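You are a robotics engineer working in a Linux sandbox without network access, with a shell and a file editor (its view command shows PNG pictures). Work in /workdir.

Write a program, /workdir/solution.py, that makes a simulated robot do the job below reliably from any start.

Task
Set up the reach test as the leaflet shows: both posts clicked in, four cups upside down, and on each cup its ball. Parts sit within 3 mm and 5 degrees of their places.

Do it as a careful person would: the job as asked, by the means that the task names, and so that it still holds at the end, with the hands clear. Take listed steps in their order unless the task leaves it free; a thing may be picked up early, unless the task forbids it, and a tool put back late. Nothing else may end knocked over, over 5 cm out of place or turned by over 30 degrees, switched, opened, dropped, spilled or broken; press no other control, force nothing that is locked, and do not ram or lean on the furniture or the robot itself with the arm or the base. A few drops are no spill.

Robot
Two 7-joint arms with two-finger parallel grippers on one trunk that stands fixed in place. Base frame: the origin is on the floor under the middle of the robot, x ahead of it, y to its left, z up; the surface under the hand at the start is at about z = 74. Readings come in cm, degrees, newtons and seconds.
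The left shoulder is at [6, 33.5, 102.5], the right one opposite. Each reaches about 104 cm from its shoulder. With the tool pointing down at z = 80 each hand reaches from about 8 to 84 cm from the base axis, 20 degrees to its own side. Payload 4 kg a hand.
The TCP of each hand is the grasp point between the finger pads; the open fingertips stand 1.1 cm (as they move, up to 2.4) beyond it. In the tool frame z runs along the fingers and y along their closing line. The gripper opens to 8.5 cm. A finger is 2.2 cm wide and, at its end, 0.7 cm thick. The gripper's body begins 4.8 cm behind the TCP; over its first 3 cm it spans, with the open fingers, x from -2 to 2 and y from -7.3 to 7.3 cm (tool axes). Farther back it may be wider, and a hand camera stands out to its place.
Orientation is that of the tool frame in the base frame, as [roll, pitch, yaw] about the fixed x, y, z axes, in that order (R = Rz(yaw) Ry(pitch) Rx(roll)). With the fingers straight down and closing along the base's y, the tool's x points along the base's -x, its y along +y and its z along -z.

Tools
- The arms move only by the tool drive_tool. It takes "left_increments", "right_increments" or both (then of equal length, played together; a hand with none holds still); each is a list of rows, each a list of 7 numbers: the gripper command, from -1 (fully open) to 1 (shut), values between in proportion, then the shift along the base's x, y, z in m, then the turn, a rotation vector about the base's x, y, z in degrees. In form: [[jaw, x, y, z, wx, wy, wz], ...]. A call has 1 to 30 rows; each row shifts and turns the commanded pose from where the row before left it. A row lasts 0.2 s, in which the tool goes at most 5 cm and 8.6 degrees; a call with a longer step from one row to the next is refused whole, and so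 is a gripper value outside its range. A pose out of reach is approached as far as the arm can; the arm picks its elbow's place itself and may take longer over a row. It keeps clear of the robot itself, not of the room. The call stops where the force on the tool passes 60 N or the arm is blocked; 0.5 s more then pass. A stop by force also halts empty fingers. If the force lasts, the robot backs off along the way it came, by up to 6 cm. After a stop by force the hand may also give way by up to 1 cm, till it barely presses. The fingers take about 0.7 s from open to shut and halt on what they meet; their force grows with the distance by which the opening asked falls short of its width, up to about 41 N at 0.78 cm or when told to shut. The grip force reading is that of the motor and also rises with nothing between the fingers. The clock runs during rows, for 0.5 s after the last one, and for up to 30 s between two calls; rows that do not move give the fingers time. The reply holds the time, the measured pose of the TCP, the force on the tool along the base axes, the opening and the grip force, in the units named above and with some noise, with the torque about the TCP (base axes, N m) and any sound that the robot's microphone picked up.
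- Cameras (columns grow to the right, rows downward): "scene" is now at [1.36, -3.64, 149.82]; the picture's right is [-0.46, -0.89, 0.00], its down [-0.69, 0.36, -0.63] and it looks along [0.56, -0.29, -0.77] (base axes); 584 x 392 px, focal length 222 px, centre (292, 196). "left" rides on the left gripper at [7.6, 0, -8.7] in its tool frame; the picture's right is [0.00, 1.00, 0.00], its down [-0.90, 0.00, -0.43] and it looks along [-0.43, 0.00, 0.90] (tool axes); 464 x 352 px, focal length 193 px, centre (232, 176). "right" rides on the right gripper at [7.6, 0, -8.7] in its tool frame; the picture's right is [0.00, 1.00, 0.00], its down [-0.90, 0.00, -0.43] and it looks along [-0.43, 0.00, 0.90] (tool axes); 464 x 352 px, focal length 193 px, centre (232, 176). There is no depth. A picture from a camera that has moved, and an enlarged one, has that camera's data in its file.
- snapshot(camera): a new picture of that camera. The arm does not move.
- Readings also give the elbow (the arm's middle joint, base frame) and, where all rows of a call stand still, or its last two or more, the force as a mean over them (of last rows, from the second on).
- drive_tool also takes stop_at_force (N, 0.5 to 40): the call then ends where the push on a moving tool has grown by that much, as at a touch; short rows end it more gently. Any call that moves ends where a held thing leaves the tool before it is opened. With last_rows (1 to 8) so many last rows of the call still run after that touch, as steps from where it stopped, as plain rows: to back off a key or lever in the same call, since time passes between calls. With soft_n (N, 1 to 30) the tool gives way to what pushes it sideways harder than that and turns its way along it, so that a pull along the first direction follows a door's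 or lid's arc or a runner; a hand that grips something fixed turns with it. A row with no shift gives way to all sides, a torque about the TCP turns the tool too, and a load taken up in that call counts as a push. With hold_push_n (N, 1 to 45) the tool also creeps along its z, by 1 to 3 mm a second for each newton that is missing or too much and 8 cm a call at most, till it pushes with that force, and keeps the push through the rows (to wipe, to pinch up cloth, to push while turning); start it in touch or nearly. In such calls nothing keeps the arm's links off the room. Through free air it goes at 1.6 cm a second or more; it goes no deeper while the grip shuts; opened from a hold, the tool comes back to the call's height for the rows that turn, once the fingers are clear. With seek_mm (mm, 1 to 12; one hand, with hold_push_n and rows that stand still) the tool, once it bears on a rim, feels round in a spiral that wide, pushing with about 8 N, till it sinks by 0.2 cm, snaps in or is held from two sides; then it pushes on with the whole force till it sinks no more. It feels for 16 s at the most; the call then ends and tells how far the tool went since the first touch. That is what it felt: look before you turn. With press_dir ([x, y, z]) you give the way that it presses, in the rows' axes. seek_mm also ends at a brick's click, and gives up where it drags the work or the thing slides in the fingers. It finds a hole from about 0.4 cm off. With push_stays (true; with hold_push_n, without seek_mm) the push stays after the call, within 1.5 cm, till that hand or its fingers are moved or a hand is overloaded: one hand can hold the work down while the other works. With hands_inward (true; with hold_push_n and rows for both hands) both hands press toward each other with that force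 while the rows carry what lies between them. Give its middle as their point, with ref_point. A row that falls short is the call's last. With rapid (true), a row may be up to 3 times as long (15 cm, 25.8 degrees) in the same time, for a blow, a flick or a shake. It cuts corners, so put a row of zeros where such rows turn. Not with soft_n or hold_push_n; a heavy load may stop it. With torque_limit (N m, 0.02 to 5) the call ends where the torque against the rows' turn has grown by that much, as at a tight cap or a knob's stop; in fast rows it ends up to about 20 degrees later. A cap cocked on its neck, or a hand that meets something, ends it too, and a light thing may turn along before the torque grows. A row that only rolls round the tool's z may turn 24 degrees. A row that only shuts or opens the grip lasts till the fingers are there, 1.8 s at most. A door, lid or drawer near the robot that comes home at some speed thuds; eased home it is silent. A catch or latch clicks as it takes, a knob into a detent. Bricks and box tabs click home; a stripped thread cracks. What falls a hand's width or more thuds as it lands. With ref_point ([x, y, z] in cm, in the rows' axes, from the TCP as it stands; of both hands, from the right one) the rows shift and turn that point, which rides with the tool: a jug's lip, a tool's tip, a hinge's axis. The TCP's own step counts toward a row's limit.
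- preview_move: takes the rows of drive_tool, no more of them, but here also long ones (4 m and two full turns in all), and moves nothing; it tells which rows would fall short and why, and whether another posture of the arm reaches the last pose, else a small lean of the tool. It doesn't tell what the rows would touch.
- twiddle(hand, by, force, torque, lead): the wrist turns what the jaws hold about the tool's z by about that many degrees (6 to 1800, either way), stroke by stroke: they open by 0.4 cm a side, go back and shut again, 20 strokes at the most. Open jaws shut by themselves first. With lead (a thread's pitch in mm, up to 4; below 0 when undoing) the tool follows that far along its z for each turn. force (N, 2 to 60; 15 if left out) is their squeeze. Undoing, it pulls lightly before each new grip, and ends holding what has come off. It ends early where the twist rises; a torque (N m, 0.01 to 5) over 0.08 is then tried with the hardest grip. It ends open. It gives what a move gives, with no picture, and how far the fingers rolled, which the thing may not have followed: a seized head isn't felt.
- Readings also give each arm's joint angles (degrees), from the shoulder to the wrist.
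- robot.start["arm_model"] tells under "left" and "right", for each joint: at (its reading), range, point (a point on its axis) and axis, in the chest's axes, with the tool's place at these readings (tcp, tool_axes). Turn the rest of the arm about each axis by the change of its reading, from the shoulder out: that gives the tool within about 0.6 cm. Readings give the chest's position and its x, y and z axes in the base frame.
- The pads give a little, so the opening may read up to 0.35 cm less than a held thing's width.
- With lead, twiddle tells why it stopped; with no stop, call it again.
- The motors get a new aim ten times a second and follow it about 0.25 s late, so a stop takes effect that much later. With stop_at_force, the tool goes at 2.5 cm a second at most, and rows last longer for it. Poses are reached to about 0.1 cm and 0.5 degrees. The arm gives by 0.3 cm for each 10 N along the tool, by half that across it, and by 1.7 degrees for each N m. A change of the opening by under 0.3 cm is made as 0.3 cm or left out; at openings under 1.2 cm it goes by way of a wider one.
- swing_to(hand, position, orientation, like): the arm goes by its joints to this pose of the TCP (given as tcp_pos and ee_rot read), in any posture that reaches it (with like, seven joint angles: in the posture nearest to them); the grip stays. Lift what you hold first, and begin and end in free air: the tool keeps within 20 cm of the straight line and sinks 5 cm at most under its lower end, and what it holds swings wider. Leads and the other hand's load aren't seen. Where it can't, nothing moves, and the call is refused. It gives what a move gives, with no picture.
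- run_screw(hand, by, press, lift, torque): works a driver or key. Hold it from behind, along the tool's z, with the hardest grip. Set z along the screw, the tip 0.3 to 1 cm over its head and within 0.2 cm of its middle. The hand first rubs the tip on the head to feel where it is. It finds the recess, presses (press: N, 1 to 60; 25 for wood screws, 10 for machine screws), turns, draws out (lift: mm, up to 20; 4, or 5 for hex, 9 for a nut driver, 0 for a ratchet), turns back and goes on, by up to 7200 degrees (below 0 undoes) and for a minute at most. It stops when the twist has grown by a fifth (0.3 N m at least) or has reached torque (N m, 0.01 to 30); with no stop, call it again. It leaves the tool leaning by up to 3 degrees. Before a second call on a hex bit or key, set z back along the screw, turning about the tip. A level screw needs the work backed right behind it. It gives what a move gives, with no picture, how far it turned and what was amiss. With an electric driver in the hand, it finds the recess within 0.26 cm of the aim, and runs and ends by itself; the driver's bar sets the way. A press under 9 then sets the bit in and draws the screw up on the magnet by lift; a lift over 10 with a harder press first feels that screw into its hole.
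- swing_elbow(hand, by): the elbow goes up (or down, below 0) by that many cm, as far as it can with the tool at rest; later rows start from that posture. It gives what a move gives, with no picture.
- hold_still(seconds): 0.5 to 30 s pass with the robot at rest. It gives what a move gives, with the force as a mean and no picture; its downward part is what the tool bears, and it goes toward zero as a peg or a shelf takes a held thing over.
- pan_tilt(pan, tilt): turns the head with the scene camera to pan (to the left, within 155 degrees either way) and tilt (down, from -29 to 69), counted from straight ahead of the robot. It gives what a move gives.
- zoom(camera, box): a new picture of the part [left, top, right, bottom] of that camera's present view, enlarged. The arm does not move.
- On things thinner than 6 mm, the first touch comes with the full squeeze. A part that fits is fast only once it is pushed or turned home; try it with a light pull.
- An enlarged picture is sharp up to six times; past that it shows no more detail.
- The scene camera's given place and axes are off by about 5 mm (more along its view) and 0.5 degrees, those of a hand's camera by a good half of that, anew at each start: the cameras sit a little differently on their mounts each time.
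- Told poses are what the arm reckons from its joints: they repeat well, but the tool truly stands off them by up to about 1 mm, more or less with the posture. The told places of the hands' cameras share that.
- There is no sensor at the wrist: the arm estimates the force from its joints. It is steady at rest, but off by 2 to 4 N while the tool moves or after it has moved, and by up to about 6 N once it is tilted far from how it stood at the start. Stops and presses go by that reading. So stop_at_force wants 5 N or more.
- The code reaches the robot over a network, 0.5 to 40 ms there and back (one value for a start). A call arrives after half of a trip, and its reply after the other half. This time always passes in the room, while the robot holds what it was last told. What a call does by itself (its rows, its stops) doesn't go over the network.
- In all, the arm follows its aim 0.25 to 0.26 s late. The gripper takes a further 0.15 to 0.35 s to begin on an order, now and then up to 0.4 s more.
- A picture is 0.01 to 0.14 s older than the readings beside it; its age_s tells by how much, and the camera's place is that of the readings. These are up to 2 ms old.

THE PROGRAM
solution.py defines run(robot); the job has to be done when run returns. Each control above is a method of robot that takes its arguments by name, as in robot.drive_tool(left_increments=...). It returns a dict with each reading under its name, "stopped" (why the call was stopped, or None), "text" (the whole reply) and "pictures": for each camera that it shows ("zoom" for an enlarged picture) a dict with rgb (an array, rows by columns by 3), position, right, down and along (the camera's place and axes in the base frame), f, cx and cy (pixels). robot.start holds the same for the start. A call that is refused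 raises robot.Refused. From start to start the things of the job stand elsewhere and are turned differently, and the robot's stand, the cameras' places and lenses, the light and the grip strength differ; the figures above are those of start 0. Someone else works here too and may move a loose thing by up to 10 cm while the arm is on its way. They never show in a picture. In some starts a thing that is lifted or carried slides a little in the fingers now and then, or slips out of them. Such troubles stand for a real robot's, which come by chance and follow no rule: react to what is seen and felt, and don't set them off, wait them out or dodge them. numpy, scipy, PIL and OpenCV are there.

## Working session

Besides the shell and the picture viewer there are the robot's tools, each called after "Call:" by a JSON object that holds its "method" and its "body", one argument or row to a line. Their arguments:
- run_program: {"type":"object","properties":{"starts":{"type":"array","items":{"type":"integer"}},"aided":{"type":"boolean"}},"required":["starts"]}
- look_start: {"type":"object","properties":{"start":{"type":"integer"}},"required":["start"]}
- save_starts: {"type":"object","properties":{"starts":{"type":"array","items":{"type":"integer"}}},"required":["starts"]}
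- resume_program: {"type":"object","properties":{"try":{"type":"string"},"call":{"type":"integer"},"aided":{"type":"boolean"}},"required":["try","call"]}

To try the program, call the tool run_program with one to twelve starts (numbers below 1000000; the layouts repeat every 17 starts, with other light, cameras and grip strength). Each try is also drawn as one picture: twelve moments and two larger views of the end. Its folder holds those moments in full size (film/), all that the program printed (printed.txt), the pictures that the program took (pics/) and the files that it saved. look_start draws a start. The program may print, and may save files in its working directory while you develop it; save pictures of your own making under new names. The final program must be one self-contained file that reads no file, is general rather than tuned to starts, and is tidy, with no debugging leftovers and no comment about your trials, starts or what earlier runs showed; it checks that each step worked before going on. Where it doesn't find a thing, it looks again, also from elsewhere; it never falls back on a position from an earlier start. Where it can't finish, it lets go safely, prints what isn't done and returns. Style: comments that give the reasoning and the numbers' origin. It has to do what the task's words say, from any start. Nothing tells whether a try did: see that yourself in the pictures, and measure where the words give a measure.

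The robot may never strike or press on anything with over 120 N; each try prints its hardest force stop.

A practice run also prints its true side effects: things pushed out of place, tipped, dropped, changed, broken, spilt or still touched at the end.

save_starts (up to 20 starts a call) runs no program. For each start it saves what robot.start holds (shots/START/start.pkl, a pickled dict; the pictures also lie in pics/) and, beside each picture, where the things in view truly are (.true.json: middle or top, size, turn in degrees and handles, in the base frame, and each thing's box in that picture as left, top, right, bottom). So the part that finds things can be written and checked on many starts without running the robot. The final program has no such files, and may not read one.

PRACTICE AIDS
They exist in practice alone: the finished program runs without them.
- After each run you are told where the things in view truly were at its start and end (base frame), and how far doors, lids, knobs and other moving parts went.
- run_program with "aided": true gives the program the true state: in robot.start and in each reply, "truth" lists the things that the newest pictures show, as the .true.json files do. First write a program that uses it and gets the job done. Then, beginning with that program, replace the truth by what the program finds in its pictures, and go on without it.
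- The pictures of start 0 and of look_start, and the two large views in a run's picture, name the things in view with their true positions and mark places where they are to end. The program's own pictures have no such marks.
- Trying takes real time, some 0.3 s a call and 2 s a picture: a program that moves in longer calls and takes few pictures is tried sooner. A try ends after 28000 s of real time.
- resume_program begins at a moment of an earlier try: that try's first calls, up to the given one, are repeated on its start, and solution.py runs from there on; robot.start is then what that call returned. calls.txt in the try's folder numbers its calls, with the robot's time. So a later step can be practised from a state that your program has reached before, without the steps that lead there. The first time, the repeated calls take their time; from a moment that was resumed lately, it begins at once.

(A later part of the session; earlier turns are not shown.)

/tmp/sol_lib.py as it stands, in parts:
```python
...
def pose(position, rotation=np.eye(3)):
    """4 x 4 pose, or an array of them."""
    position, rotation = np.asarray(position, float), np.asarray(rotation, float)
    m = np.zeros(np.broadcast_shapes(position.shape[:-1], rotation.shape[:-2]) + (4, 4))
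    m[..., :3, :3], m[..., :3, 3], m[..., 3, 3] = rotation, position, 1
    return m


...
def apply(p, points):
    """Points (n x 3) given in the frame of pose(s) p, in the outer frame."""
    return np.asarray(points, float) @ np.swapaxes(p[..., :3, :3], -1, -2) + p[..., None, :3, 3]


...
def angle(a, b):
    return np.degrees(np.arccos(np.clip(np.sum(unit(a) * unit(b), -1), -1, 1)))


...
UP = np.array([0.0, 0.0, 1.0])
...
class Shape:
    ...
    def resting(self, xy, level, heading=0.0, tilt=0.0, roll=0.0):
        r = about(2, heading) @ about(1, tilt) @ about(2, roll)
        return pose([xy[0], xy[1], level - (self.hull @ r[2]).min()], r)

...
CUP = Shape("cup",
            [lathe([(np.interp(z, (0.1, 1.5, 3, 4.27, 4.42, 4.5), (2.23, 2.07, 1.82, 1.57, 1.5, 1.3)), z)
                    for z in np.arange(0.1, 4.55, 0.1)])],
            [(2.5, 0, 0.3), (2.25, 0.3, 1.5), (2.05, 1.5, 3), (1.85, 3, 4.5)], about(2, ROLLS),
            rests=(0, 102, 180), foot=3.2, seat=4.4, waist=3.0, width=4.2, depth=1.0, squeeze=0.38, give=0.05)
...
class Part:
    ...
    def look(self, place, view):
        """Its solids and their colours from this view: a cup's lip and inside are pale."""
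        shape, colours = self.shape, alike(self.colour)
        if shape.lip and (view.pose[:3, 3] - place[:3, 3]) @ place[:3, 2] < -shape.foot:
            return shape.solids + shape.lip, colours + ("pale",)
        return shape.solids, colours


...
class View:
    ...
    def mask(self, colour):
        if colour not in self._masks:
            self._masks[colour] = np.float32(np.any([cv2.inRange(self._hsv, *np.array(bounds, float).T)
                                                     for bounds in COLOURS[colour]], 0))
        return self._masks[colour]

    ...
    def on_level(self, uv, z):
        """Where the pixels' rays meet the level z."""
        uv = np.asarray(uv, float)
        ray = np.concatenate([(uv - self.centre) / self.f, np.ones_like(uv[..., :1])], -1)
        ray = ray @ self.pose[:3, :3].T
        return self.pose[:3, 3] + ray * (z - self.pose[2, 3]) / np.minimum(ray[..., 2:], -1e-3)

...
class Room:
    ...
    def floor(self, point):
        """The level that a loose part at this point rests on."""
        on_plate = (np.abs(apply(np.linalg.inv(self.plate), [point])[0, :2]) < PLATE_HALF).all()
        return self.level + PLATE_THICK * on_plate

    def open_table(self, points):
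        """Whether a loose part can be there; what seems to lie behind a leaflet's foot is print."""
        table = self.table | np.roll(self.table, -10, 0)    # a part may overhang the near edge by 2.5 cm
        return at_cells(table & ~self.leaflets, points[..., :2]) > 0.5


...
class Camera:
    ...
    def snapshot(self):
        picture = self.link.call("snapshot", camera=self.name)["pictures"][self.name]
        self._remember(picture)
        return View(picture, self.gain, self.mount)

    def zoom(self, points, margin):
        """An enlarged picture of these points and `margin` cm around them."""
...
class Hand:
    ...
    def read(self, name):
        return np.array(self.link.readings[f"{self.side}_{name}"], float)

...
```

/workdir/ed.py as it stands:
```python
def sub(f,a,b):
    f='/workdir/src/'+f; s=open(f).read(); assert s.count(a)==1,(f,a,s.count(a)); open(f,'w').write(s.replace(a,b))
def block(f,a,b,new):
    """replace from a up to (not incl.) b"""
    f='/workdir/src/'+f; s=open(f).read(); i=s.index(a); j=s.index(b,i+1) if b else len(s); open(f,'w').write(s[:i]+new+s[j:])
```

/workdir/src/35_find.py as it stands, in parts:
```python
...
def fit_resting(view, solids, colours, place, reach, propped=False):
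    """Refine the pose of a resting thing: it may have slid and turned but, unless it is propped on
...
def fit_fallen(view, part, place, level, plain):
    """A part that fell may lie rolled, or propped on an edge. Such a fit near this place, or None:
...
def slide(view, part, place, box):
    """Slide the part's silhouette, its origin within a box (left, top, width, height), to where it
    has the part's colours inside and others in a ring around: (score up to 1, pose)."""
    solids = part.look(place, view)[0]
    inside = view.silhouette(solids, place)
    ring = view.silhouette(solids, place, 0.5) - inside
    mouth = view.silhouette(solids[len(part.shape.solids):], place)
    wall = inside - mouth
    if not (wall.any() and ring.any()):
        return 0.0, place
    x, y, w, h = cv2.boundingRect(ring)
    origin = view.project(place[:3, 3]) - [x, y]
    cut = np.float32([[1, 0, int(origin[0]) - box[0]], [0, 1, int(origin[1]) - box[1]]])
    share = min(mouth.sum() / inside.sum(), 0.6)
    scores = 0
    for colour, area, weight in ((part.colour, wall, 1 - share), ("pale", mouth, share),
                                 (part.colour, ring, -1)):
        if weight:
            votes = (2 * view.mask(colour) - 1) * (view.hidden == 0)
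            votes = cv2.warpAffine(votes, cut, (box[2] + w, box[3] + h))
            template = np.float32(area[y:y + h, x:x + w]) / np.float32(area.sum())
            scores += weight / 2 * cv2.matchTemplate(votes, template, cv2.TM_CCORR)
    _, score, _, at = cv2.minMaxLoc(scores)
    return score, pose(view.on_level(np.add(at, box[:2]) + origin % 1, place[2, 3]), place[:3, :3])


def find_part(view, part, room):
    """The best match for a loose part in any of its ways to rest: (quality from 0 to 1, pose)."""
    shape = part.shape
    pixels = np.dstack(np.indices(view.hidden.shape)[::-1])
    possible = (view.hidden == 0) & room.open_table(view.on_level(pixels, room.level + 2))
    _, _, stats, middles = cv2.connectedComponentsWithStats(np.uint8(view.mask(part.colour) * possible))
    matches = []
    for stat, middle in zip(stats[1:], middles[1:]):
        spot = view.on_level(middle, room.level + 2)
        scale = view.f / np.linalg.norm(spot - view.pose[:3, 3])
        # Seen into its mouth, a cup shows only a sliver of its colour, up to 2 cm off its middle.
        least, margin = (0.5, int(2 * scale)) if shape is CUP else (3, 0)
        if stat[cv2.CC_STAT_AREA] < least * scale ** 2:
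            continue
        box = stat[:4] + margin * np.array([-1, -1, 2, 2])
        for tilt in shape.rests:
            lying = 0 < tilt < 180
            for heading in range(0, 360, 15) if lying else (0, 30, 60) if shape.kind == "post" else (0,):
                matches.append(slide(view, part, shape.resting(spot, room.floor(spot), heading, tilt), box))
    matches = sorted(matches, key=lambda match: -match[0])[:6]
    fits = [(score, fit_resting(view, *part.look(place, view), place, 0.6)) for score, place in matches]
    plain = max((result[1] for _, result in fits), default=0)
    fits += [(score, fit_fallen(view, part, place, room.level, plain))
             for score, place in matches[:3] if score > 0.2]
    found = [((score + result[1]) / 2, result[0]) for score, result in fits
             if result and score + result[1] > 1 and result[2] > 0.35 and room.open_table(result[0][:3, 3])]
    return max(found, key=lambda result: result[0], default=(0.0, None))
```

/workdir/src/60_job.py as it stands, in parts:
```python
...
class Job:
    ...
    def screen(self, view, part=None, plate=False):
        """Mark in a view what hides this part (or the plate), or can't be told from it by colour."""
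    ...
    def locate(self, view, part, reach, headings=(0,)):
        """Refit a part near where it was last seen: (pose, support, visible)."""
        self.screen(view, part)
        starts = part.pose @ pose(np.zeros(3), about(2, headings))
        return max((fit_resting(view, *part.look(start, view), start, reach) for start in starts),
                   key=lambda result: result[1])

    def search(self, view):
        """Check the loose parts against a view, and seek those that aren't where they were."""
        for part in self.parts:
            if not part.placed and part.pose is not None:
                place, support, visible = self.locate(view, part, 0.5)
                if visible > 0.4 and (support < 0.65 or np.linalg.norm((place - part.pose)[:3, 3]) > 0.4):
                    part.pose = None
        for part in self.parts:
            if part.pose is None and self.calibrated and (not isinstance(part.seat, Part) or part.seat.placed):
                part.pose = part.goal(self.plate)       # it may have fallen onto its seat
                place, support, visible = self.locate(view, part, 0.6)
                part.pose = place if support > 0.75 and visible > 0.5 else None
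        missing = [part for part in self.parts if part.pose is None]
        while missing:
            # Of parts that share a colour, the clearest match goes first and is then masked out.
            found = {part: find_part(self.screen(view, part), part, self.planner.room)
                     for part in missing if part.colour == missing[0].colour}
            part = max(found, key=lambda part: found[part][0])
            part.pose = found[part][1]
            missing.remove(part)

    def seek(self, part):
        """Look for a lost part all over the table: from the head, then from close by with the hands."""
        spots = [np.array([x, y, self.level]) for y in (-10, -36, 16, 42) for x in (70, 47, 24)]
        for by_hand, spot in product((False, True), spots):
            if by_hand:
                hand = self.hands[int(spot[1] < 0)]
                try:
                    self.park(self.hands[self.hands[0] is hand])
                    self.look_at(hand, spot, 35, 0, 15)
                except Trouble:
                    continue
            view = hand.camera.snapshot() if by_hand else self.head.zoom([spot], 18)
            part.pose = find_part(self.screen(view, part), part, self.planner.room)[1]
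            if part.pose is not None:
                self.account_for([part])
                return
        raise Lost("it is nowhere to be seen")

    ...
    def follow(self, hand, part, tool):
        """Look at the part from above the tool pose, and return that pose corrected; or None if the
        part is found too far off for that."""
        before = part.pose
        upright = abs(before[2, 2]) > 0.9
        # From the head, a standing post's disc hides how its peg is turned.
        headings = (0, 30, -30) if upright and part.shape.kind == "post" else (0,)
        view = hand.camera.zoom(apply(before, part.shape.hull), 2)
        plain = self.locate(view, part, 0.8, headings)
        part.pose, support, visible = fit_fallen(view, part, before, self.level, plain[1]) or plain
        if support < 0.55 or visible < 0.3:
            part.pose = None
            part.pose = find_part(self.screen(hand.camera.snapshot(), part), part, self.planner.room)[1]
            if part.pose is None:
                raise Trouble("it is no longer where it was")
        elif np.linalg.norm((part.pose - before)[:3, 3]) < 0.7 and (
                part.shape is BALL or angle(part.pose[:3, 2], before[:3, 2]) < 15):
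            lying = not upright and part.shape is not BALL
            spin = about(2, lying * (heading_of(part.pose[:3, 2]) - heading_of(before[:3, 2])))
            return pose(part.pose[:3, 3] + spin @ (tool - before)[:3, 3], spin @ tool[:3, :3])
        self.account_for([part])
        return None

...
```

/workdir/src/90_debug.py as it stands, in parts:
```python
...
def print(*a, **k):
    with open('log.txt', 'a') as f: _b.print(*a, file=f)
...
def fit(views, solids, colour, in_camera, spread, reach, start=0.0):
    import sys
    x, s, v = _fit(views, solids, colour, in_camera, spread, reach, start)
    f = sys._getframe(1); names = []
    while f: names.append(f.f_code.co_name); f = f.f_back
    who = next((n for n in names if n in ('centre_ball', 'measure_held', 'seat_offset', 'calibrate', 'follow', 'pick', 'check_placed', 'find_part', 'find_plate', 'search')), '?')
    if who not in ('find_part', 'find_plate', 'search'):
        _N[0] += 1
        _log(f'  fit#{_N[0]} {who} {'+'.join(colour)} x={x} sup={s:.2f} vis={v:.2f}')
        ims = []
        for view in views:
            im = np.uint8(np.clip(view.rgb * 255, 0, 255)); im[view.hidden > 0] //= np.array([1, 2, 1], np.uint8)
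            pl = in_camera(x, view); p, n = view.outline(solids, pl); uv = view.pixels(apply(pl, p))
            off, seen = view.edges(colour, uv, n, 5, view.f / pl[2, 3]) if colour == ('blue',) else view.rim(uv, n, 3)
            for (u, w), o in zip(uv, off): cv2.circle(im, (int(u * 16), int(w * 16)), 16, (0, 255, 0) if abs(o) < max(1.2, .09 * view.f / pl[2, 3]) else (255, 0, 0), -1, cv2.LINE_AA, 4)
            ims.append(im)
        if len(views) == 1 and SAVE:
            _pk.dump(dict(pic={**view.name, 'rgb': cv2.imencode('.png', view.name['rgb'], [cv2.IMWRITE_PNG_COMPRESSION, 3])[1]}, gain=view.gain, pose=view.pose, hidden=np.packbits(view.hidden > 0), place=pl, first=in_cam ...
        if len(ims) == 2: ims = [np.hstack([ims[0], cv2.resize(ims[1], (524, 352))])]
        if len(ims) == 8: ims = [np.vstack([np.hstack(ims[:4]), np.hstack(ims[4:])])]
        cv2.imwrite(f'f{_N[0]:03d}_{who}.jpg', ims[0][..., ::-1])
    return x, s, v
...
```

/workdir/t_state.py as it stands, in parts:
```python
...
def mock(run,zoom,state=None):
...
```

View /workdir/v/a.png

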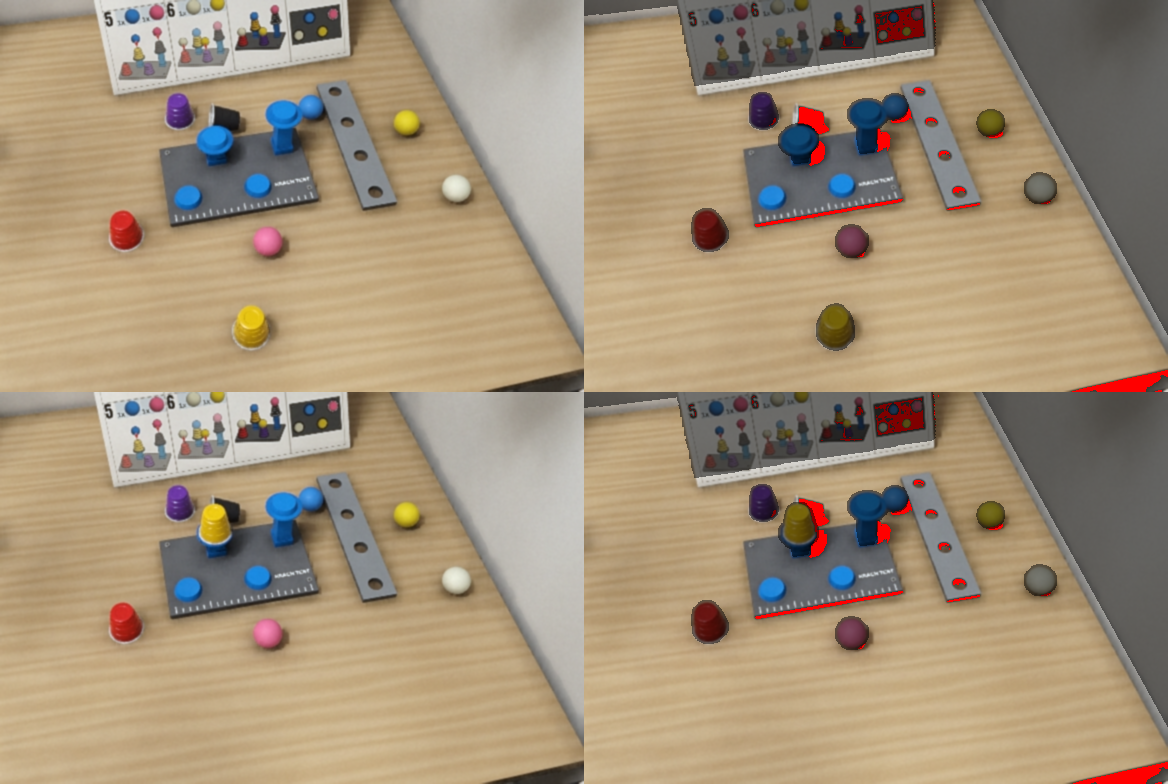

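```bash
cd /workdir && rm -rf /tmp/src_v5 && cp -r src /tmp/src_v5 && cat ed.py && python - <<'E'
from ed import *
f='src/35_find.py'
sub(f,'''                                 (part.colour, ring, -1)):''','''                                 (part.colour, ring, share - 1), ("pale", ring, -share)):''')
s=open(f).read()
i=s.index('def find_part')
s=s[:i]+'''def find_part(view, part, room):
    """Yield (quality from 0 to 1, pose) for the patches of a loose part's colour that it fits in one
    of its ways to rest, the likeliest patch first."""
    shape = part.shape
    ways = [(heading, tilt) for tilt in shape.rests for heading in
            (range(0, 360, 15) if 0 < tilt < 180 else (0, 30, 60) if shape.kind == "post" else (0,))]
    pixels = np.dstack(np.indices(view.hidden.shape)[::-1])
    possible = (view.hidden == 0) & room.open_table(view.on_level(pixels, room.level + 2))
    _, _, stats, middles = cv2.connectedComponentsWithStats(np.uint8(view.mask(part.colour) * possible))
    candidates = []
    for stat, middle in zip(stats[1:], middles[1:]):
        spot = view.on_level(middle, room.level + 2)
        scale = view.f / np.linalg.norm(spot - view.pose[:3, 3])
        # Seen into its mouth, a cup shows only a sliver of its colour, up to 2 cm off its middle.
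        least, margin = (0.5, int(2 * scale)) if shape is CUP else (3, 0)
        if stat[cv2.CC_STAT_AREA] > least * scale ** 2:
            box = stat[:4] + margin * np.array([-1, -1, 2, 2])
            matches = [slide(view, part, shape.resting(spot, room.floor(spot), *way), box) for way in ways]
            candidates.append(sorted(matches, key=lambda match: -match[0])[:6])
    for matches in sorted(candidates, key=lambda matches: -matches[0][0])[:4]:
        fits = [(score, fit_resting(view, *part.look(place, view), place, 0.6)) for score, place in matches]
        plain = max(result[1] for _, result in fits)
        fits += [(score, fit_fallen(view, part, place, room.level, plain))
                 for score, place in matches[:3] if score > 0.2]
        found = [((score + result[1]) / 2, result[0]) for score, result in fits if result
                 and score + result[1] > 1 and result[2] > 0.35 and room.open_table(result[0][:3, 3])]
        if found:
            yield max(found, key=lambda result: result[0])
'''
open(f,'w').write(s)
f='src/60_job.py'
sub(f,'''    def search(self, view):
''','''    def sighting(self, camera, view, part):
        """(quality, pose) of a lost part in the camera's view, or (0, None). A shadow or a hole can
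        pass for a cup there, so all but clear matches must bear an enlarged look."""
        for quality, part.pose in find_part(self.screen(view, part), part, self.planner.room):
            support = quality
            if quality < 0.85:
                close = camera.zoom(apply(part.pose, part.shape.hull), 1.5)
                part.pose, support, _ = self.locate(close, part, 0.5)
            place, part.pose = part.pose, None
            if support > 0.6:
                return quality, place
        return 0.0, None

    def search(self, view):
''')
sub(f,'''            found = {part: find_part(self.screen(view, part), part, self.planner.room)
                     for part in missing if part.colour == missing[0].colour}''','''            found = {part: self.sighting(self.head, view, part)
                     for part in missing if part.colour == missing[0].colour}''')
sub(f,'''            view = hand.camera.snapshot() if by_hand else self.head.zoom([spot], 18)
            part.pose = find_part(self.screen(view, part), part, self.planner.room)[1]
''','''            camera = hand.camera if by_hand else self.head
            part.pose = self.sighting(camera, camera.snapshot() if by_hand else camera.zoom([spot], 18), part)[1]
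''')
sub(f,'''            part.pose = find_part(self.screen(hand.camera.snapshot(), part), part, self.planner.room)[1]
''','''            part.pose = self.sighting(hand.camera, hand.camera.snapshot(), part)[1]
''')
E
cat t_fall.py | head -60; cat t_survey.py | head -40
```

```text
def sub(f,a,b):
    f='/workdir/src/'+f; s=open(f).read(); assert s.count(a)==1,(f,a,s.count(a)); open(f,'w').write(s.replace(a,b))
def block(f,a,b,new):
    """replace from a up to (not incl.) b"""
    f='/workdir/src/'+f; s=open(f).read(); i=s.index(a); j=s.index(b,i+1) if b else len(s); open(f,'w').write(s[:i]+new+s[j:])
from t_fit import *
import time
from dev import sheet
np.set_printoptions(precision=2,suppress=True,linewidth=200)
P=leaflet_steps(); ims=[]
def draw(v,part,place):
    im=np.uint8(np.clip(v.rgb*255,0,255)); pl=np.linalg.inv(v.pose)@place; p,n=v.outline(part.shape.solids,pl)
    for u,w in v.pixels(apply(pl,p)): cv2.circle(im,(int(u),int(w)),1,(255,0,0),-1)
    ims.append(im)
for f in ['048_start224/f012','048_start224/f013','048_start224/f014','048_start224/f015','048_start220/f005','048_start220/f006']:
    d,v=loadfit(f'runs/{f}.pkl'); before=v.pose@d['first']; part=P[0]
    t=time.time(); plain=max((fit_resting(v,*part.look(before,v),before@pose(np.zeros(3),about(2,h)),.8) for h in (0,)),key=lambda r:r[1])
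    r=fit_fallen(v,part,before,74.05,plain[1]); print(f,round(plain[1],2),r and (r[0][:3,3],angle(r[0][:3,2],UP).round(),round(r[1],2),round(r[2],2)),round(time.time()-t,1))
    draw(v,part,(r or plain)[0])
sheet(ims,3)
import sys,time
from dev import *
from lib import *
def truth(i):
    out=[]
    for f in glob.glob(f'shots/{i}/pics/*.true.json'):
        d=json.load(open(f)); out+=[v for v in d.values() if isinstance(v,list)][0]
    return out
ims=[];maps=[]
for i in map(int,sys.argv[1:]):
    t0=time.time()
    wide=loadpic(f'runs/009_start{i}/pics/005_scene.png'); z=loadpic(f'runs/009_start{i}/pics/006_zoom.png')
    g=table_gain(wide,74)
    V,W=View(z,g),View(wide,g)
    room=Room([V,W],74); t1=time.time()
    plate=room.plate=find_plate(V,74); t2=time.time()
    V.hidden|=V.silhouette(PLATE_BLUE,plate,0.1)
    parts=leaflet_steps(); todo=list(parts); T=truth(i); s=''
    while todo:
        same=[p for p in todo if p.colour==todo[0].colour]
        res=[find_part(V,p,room) for p in same]
        k=int(np.argmax([r[0] for r in res])); p=same[k]; p.pose=res[k][1]; todo.remove(p)
        if p.pose is None: s+=f' {p.name}:NONE'; continue
        V.hidden|=V.silhouette(p.shape.solids,p.pose,0.1)
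        c=apply(p.pose,p.shape.hull); loc=p.shape.hull; mid=apply(p.pose,[(loc.max(0)+loc.min(0))/2])[0]
        e=min([np.linalg.norm(mid[:2]-t['centre'][:2]) for t in T if (p.name if p.shape.kind=='post' else p.shape.kind) in t['name']]+[99])
        s+=f' {p.name.split()[0][:3]}{p.name.split()[1][0]}:{res[k][0]:.2f}/{e:.1f}'+(f'/t{angle(p.pose[:3,2],UP):.0f}' if p.pose[2,2]<.99 else '')
    t3=time.time()
    im=np.uint8(np.clip(V.rgb*255,0,255)); im=cv2.resize(im,None,fx=1.15,fy=1.15)
    for v in (V,W):
        v.hidden|=v.silhouette([PLATE_SLAB]+PLATE_BLUE,plate,0.7)
        for p in parts:
            if p.pose is not None: v.hidden|=v.silhouette([p.shape.hull],p.pose,0.7)
    room.add_clutter([V,W]); t4=time.time()
    print(i,f'{t1-t0:.1f} {t2-t1:.1f} {t3-t2:.1f} {t4-t3:.1f}',np.round(plate[:2,3],1),[(np.round(n,2).tolist(),float(e.round(1))) for n,e in room.walls],'\n  ',s)
    m=ortho(wide,74,10,120,-80,70,4,0)[::-1,::-1].copy()
    for pr,c in zip(room.prisms,[(255,0,255),(0,255,0),(255,0,0)]):
        cs,_=cv2.findContours(np.uint8(pr.across<=0),cv2.RETR_LIST,cv2.CHAIN_APPROX_NONE); cv2.drawContours(m,cs,-1,c,1)
    for p in parts:
        if p.pose is not None:Traceback (most recent call last):
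  File "<stdin>", line 3, in <module>
  File "/workdir/ed.py", line 2, in sub
    f='/workdir/src/'+f; s=open(f).read(); assert s.count(a)==1,(f,a,s.count(a)); open(f,'w').write(s.replace(a,b))
                           ~~~~^^^
FileNotFoundError: [Errno 2] No such file or directory: '/workdir/src/src/35_find.py'
```

```bash
cd /workdir && python - <<'E'
from ed import *
f='35_find.py'
sub(f,'''                                 (part.colour, ring, -1)):''','''                                 (part.colour, ring, share - 1), ("pale", ring, -share)):''')
block(f,'def find_part',None,'''def find_part(view, part, room):
    """Yield (quality from 0 to 1, pose) for the patches of a loose part's colour that it fits in one
    of its ways to rest, the likeliest patch first."""
    shape = part.shape
    ways = [(heading, tilt) for tilt in shape.rests for heading in
            (range(0, 360, 15) if 0 < tilt < 180 else (0, 30, 60) if shape.kind == "post" else (0,))]
    pixels = np.dstack(np.indices(view.hidden.shape)[::-1])
    possible = (view.hidden == 0) & room.open_table(view.on_level(pixels, room.level + 2))
    _, _, stats, middles = cv2.connectedComponentsWithStats(np.uint8(view.mask(part.colour) * possible))
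    candidates = []
    for stat, middle in zip(stats[1:], middles[1:]):
        spot = view.on_level(middle, room.level + 2)
        scale = view.f / np.linalg.norm(spot - view.pose[:3, 3])
        # Seen into its mouth, a cup shows only a sliver of its colour, up to 2 cm off its middle.
        least, margin = (0.5, int(2 * scale)) if shape is CUP else (3, 0)
        if stat[cv2.CC_STAT_AREA] > least * scale ** 2:
            box = stat[:4] + margin * np.array([-1, -1, 2, 2])
            matches = [slide(view, part, shape.resting(spot, room.floor(spot), *way), box) for way in ways]
            candidates.append(sorted(matches, key=lambda match: -match[0])[:6])
    for matches in sorted(candidates, key=lambda matches: -matches[0][0])[:4]:
        fits = [(score, fit_resting(view, *part.look(place, view), place, 0.6)) for score, place in matches]
        plain = max(result[1] for _, result in fits)
        fits += [(score, fit_fallen(view, part, place, room.level, plain))
                 for score, place in matches[:3] if score > 0.2]
        found = [((score + result[1]) / 2, result[0]) for score, result in fits if result
                 and score + result[1] > 1 and result[2] > 0.35 and room.open_table(result[0][:3, 3])]
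        if found:
            yield max(found, key=lambda result: result[0])
''')
f='60_job.py'
sub(f,'''    def search(self, view):
''','''    def sighting(self, camera, view, part):
        """(quality, pose) of a lost part in the camera's view, or (0, None). A shadow or a hole can
        pass for a cup there, so all but clear matches must bear an enlarged look."""
        for quality, place in find_part(self.screen(view, part), part, self.planner.room):
            if quality > 0.85:
                return quality, place
            part.pose = place
            place, support, _ = self.locate(camera.zoom(apply(place, part.shape.hull), 1.5), part, 0.5)
            part.pose = None
            if support > 0.6:
                return quality, place
        return 0.0, None

    def search(self, view):
''')
sub(f,'''            found = {part: find_part(self.screen(view, part), part, self.planner.room)
                     for part in missing if part.colour == missing[0].colour}''','''            found = {part: self.sighting(self.head, view, part)
                     for part in missing if part.colour == missing[0].colour}''')
sub(f,'''            view = hand.camera.snapshot() if by_hand else self.head.zoom([spot], 18)
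            part.pose = find_part(self.screen(view, part), part, self.planner.room)[1]
''','''            camera = hand.camera if by_hand else self.head
            view = camera.snapshot() if by_hand else camera.zoom([spot], 18)
            part.pose = self.sighting(camera, view, part)[1]
''')
sub(f,'''            part.pose = find_part(self.screen(hand.camera.snapshot(), part), part, self.planner.room)[1]
''','''            part.pose = self.sighting(hand.camera, hand.camera.snapshot(), part)[1]
''')
sub('90_debug.py',"'find_part', 'find_plate', 'search')), '?')","'find_part', 'sighting', 'find_plate', 'search')), '?')")
E
cat > t_cand.py <<'E'
# all candidates for each loose part in each saved survey
from t_state import *
import re,os
np.set_printoptions(precision=1)
def surveys(run):
    """(zoom pic no, state no) pairs"""
    out=[]
    calls=open(run+'/calls.txt').read().splitlines()
    return calls
if __name__=='__main__':
    for z,s in (('262',225),('238',203)):
        j=mock('runs/052_start227',z,s); v=j.overviews[0]
        for p in j.parts:
            if p.placed: continue
            old,p.pose=p.pose,None; t=time.time()
            print(p.name,[(round(q,2),pl[:3,3],angle(pl[:3,2],UP).round()) for q,pl in find_part(j.screen(v,p),p,j.planner.room)],round(time.time()-t,1)); p.pose=old
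E
python t_cand.py; head -20 runs/052_start227/calls.txt | cut -c1-150; ls runs/052_start227/pics | head -40 | tr '\n' ' '
```

```text
yellow cup [(np.float64(0.92), array([31.4, -8.2, 77.2]), np.float64(0.0))] 0.1
black cup [(np.float64(0.7), array([ 65.7, -11.7,  75.8]), np.float64(102.0)), (np.float64(0.65), array([ 62.6, -10. ,  77. ]), np.float64(102.0)), (np.float64(0.57), array([ 16.2, -40.7,  75.8]), np.float64(102.0))] 1.2
red cup [(np.float64(0.97), array([48.8,  6.4, 77.2]), np.float64(0.0))] 0.2
purple cup [(np.float64(0.93), array([69.5, -4. , 77.2]), np.float64(0.0))] 0.2
blue ball [(np.float64(0.89), array([ 65.9, -25.2,  76. ]), np.float64(0.0))] 0.0
pink ball [(np.float64(0.92), array([ 42.9, -12.9,  76. ]), np.float64(0.0))] 0.0
white ball [(np.float64(0.95), array([ 46., -42.,  76.]), np.float64(0.0)), (np.float64(0.94), array([ 46., -42.,  76.]), np.float64(0.0))] 0.1
yellow ball [(np.float64(0.97), array([ 59.5, -39.3,  76. ]), np.float64(0.0))] 0.0
black cup [(np.float64(0.57), array([ 16.2, -40.6,  75.8]), np.float64(102.0))] 1.6
red cup [(np.float64(0.97), array([48.8,  6.4, 77.2]), np.float64(0.0))] 0.2
purple cup [(np.float64(0.93), array([69.5, -4. , 77.2]), np.float64(0.0))] 0.2
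blue ball [(np.float64(0.85), array([ 65.9, -25.2,  76. ]), np.float64(0.0))] 0.0
pink ball [(np.float64(0.92), array([ 42.9, -12.9,  76. ]), np.float64(0.0))] 0.0
white ball [(np.float64(0.95), array([ 46., -42.,  76.]), np.float64(0.0))] 0.1
yellow ball [(np.float64(0.94), array([ 59.5, -39.3,  76. ]), np.float64(0.0))] 0.0
1 1.1 s pan_tilt
2 1.1 s snapshot
3 4.2 s swing_to
4 6.9 s swing_to
5 6.9 s snapshot
6 7.8 s zoom
7 15.3 s swing_to
8 15.3 s zoom
9 20.0 s swing_to
10 20.0 s zoom
11 24.3 s swing_to
12 24.3 s zoom
13 26.9 s swing_to
14 26.9 s zoom
15 31.9 s swing_to
16 34.0 s swing_to
17 34.0 s zoom
18 39.5 s swing_to
19 39.5 s zoom
20 42.9 s swing_to
000_left.json 000_left.png 000_right.json 000_right.png 000_scene.json 000_scene.png 002_scene.json 002_scene.png 006_scene.json 006_scene.png 007_zoom.json 007_zoom.png 010_zoom.json 010_zoom.png 012_zoom.json 012_zoom.png 015_zoom.json 015_zoom.png 017_zoom.json 017_zoom.png 021_zoom.json 021_zoom.png 024_zoom.json 024_zoom.png 026_zoom.json 026_zoom.png 029_zoom.json 029_zoom.png 031_zoom.json 031_zoom.png 033_zoom.json 033_zoom.png 034_scene.json 034_scene.png 035_zoom.json 035_zoom.png 044_zoom.json 044_zoom.png 047_zoom.json 047_zoom.png 
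```

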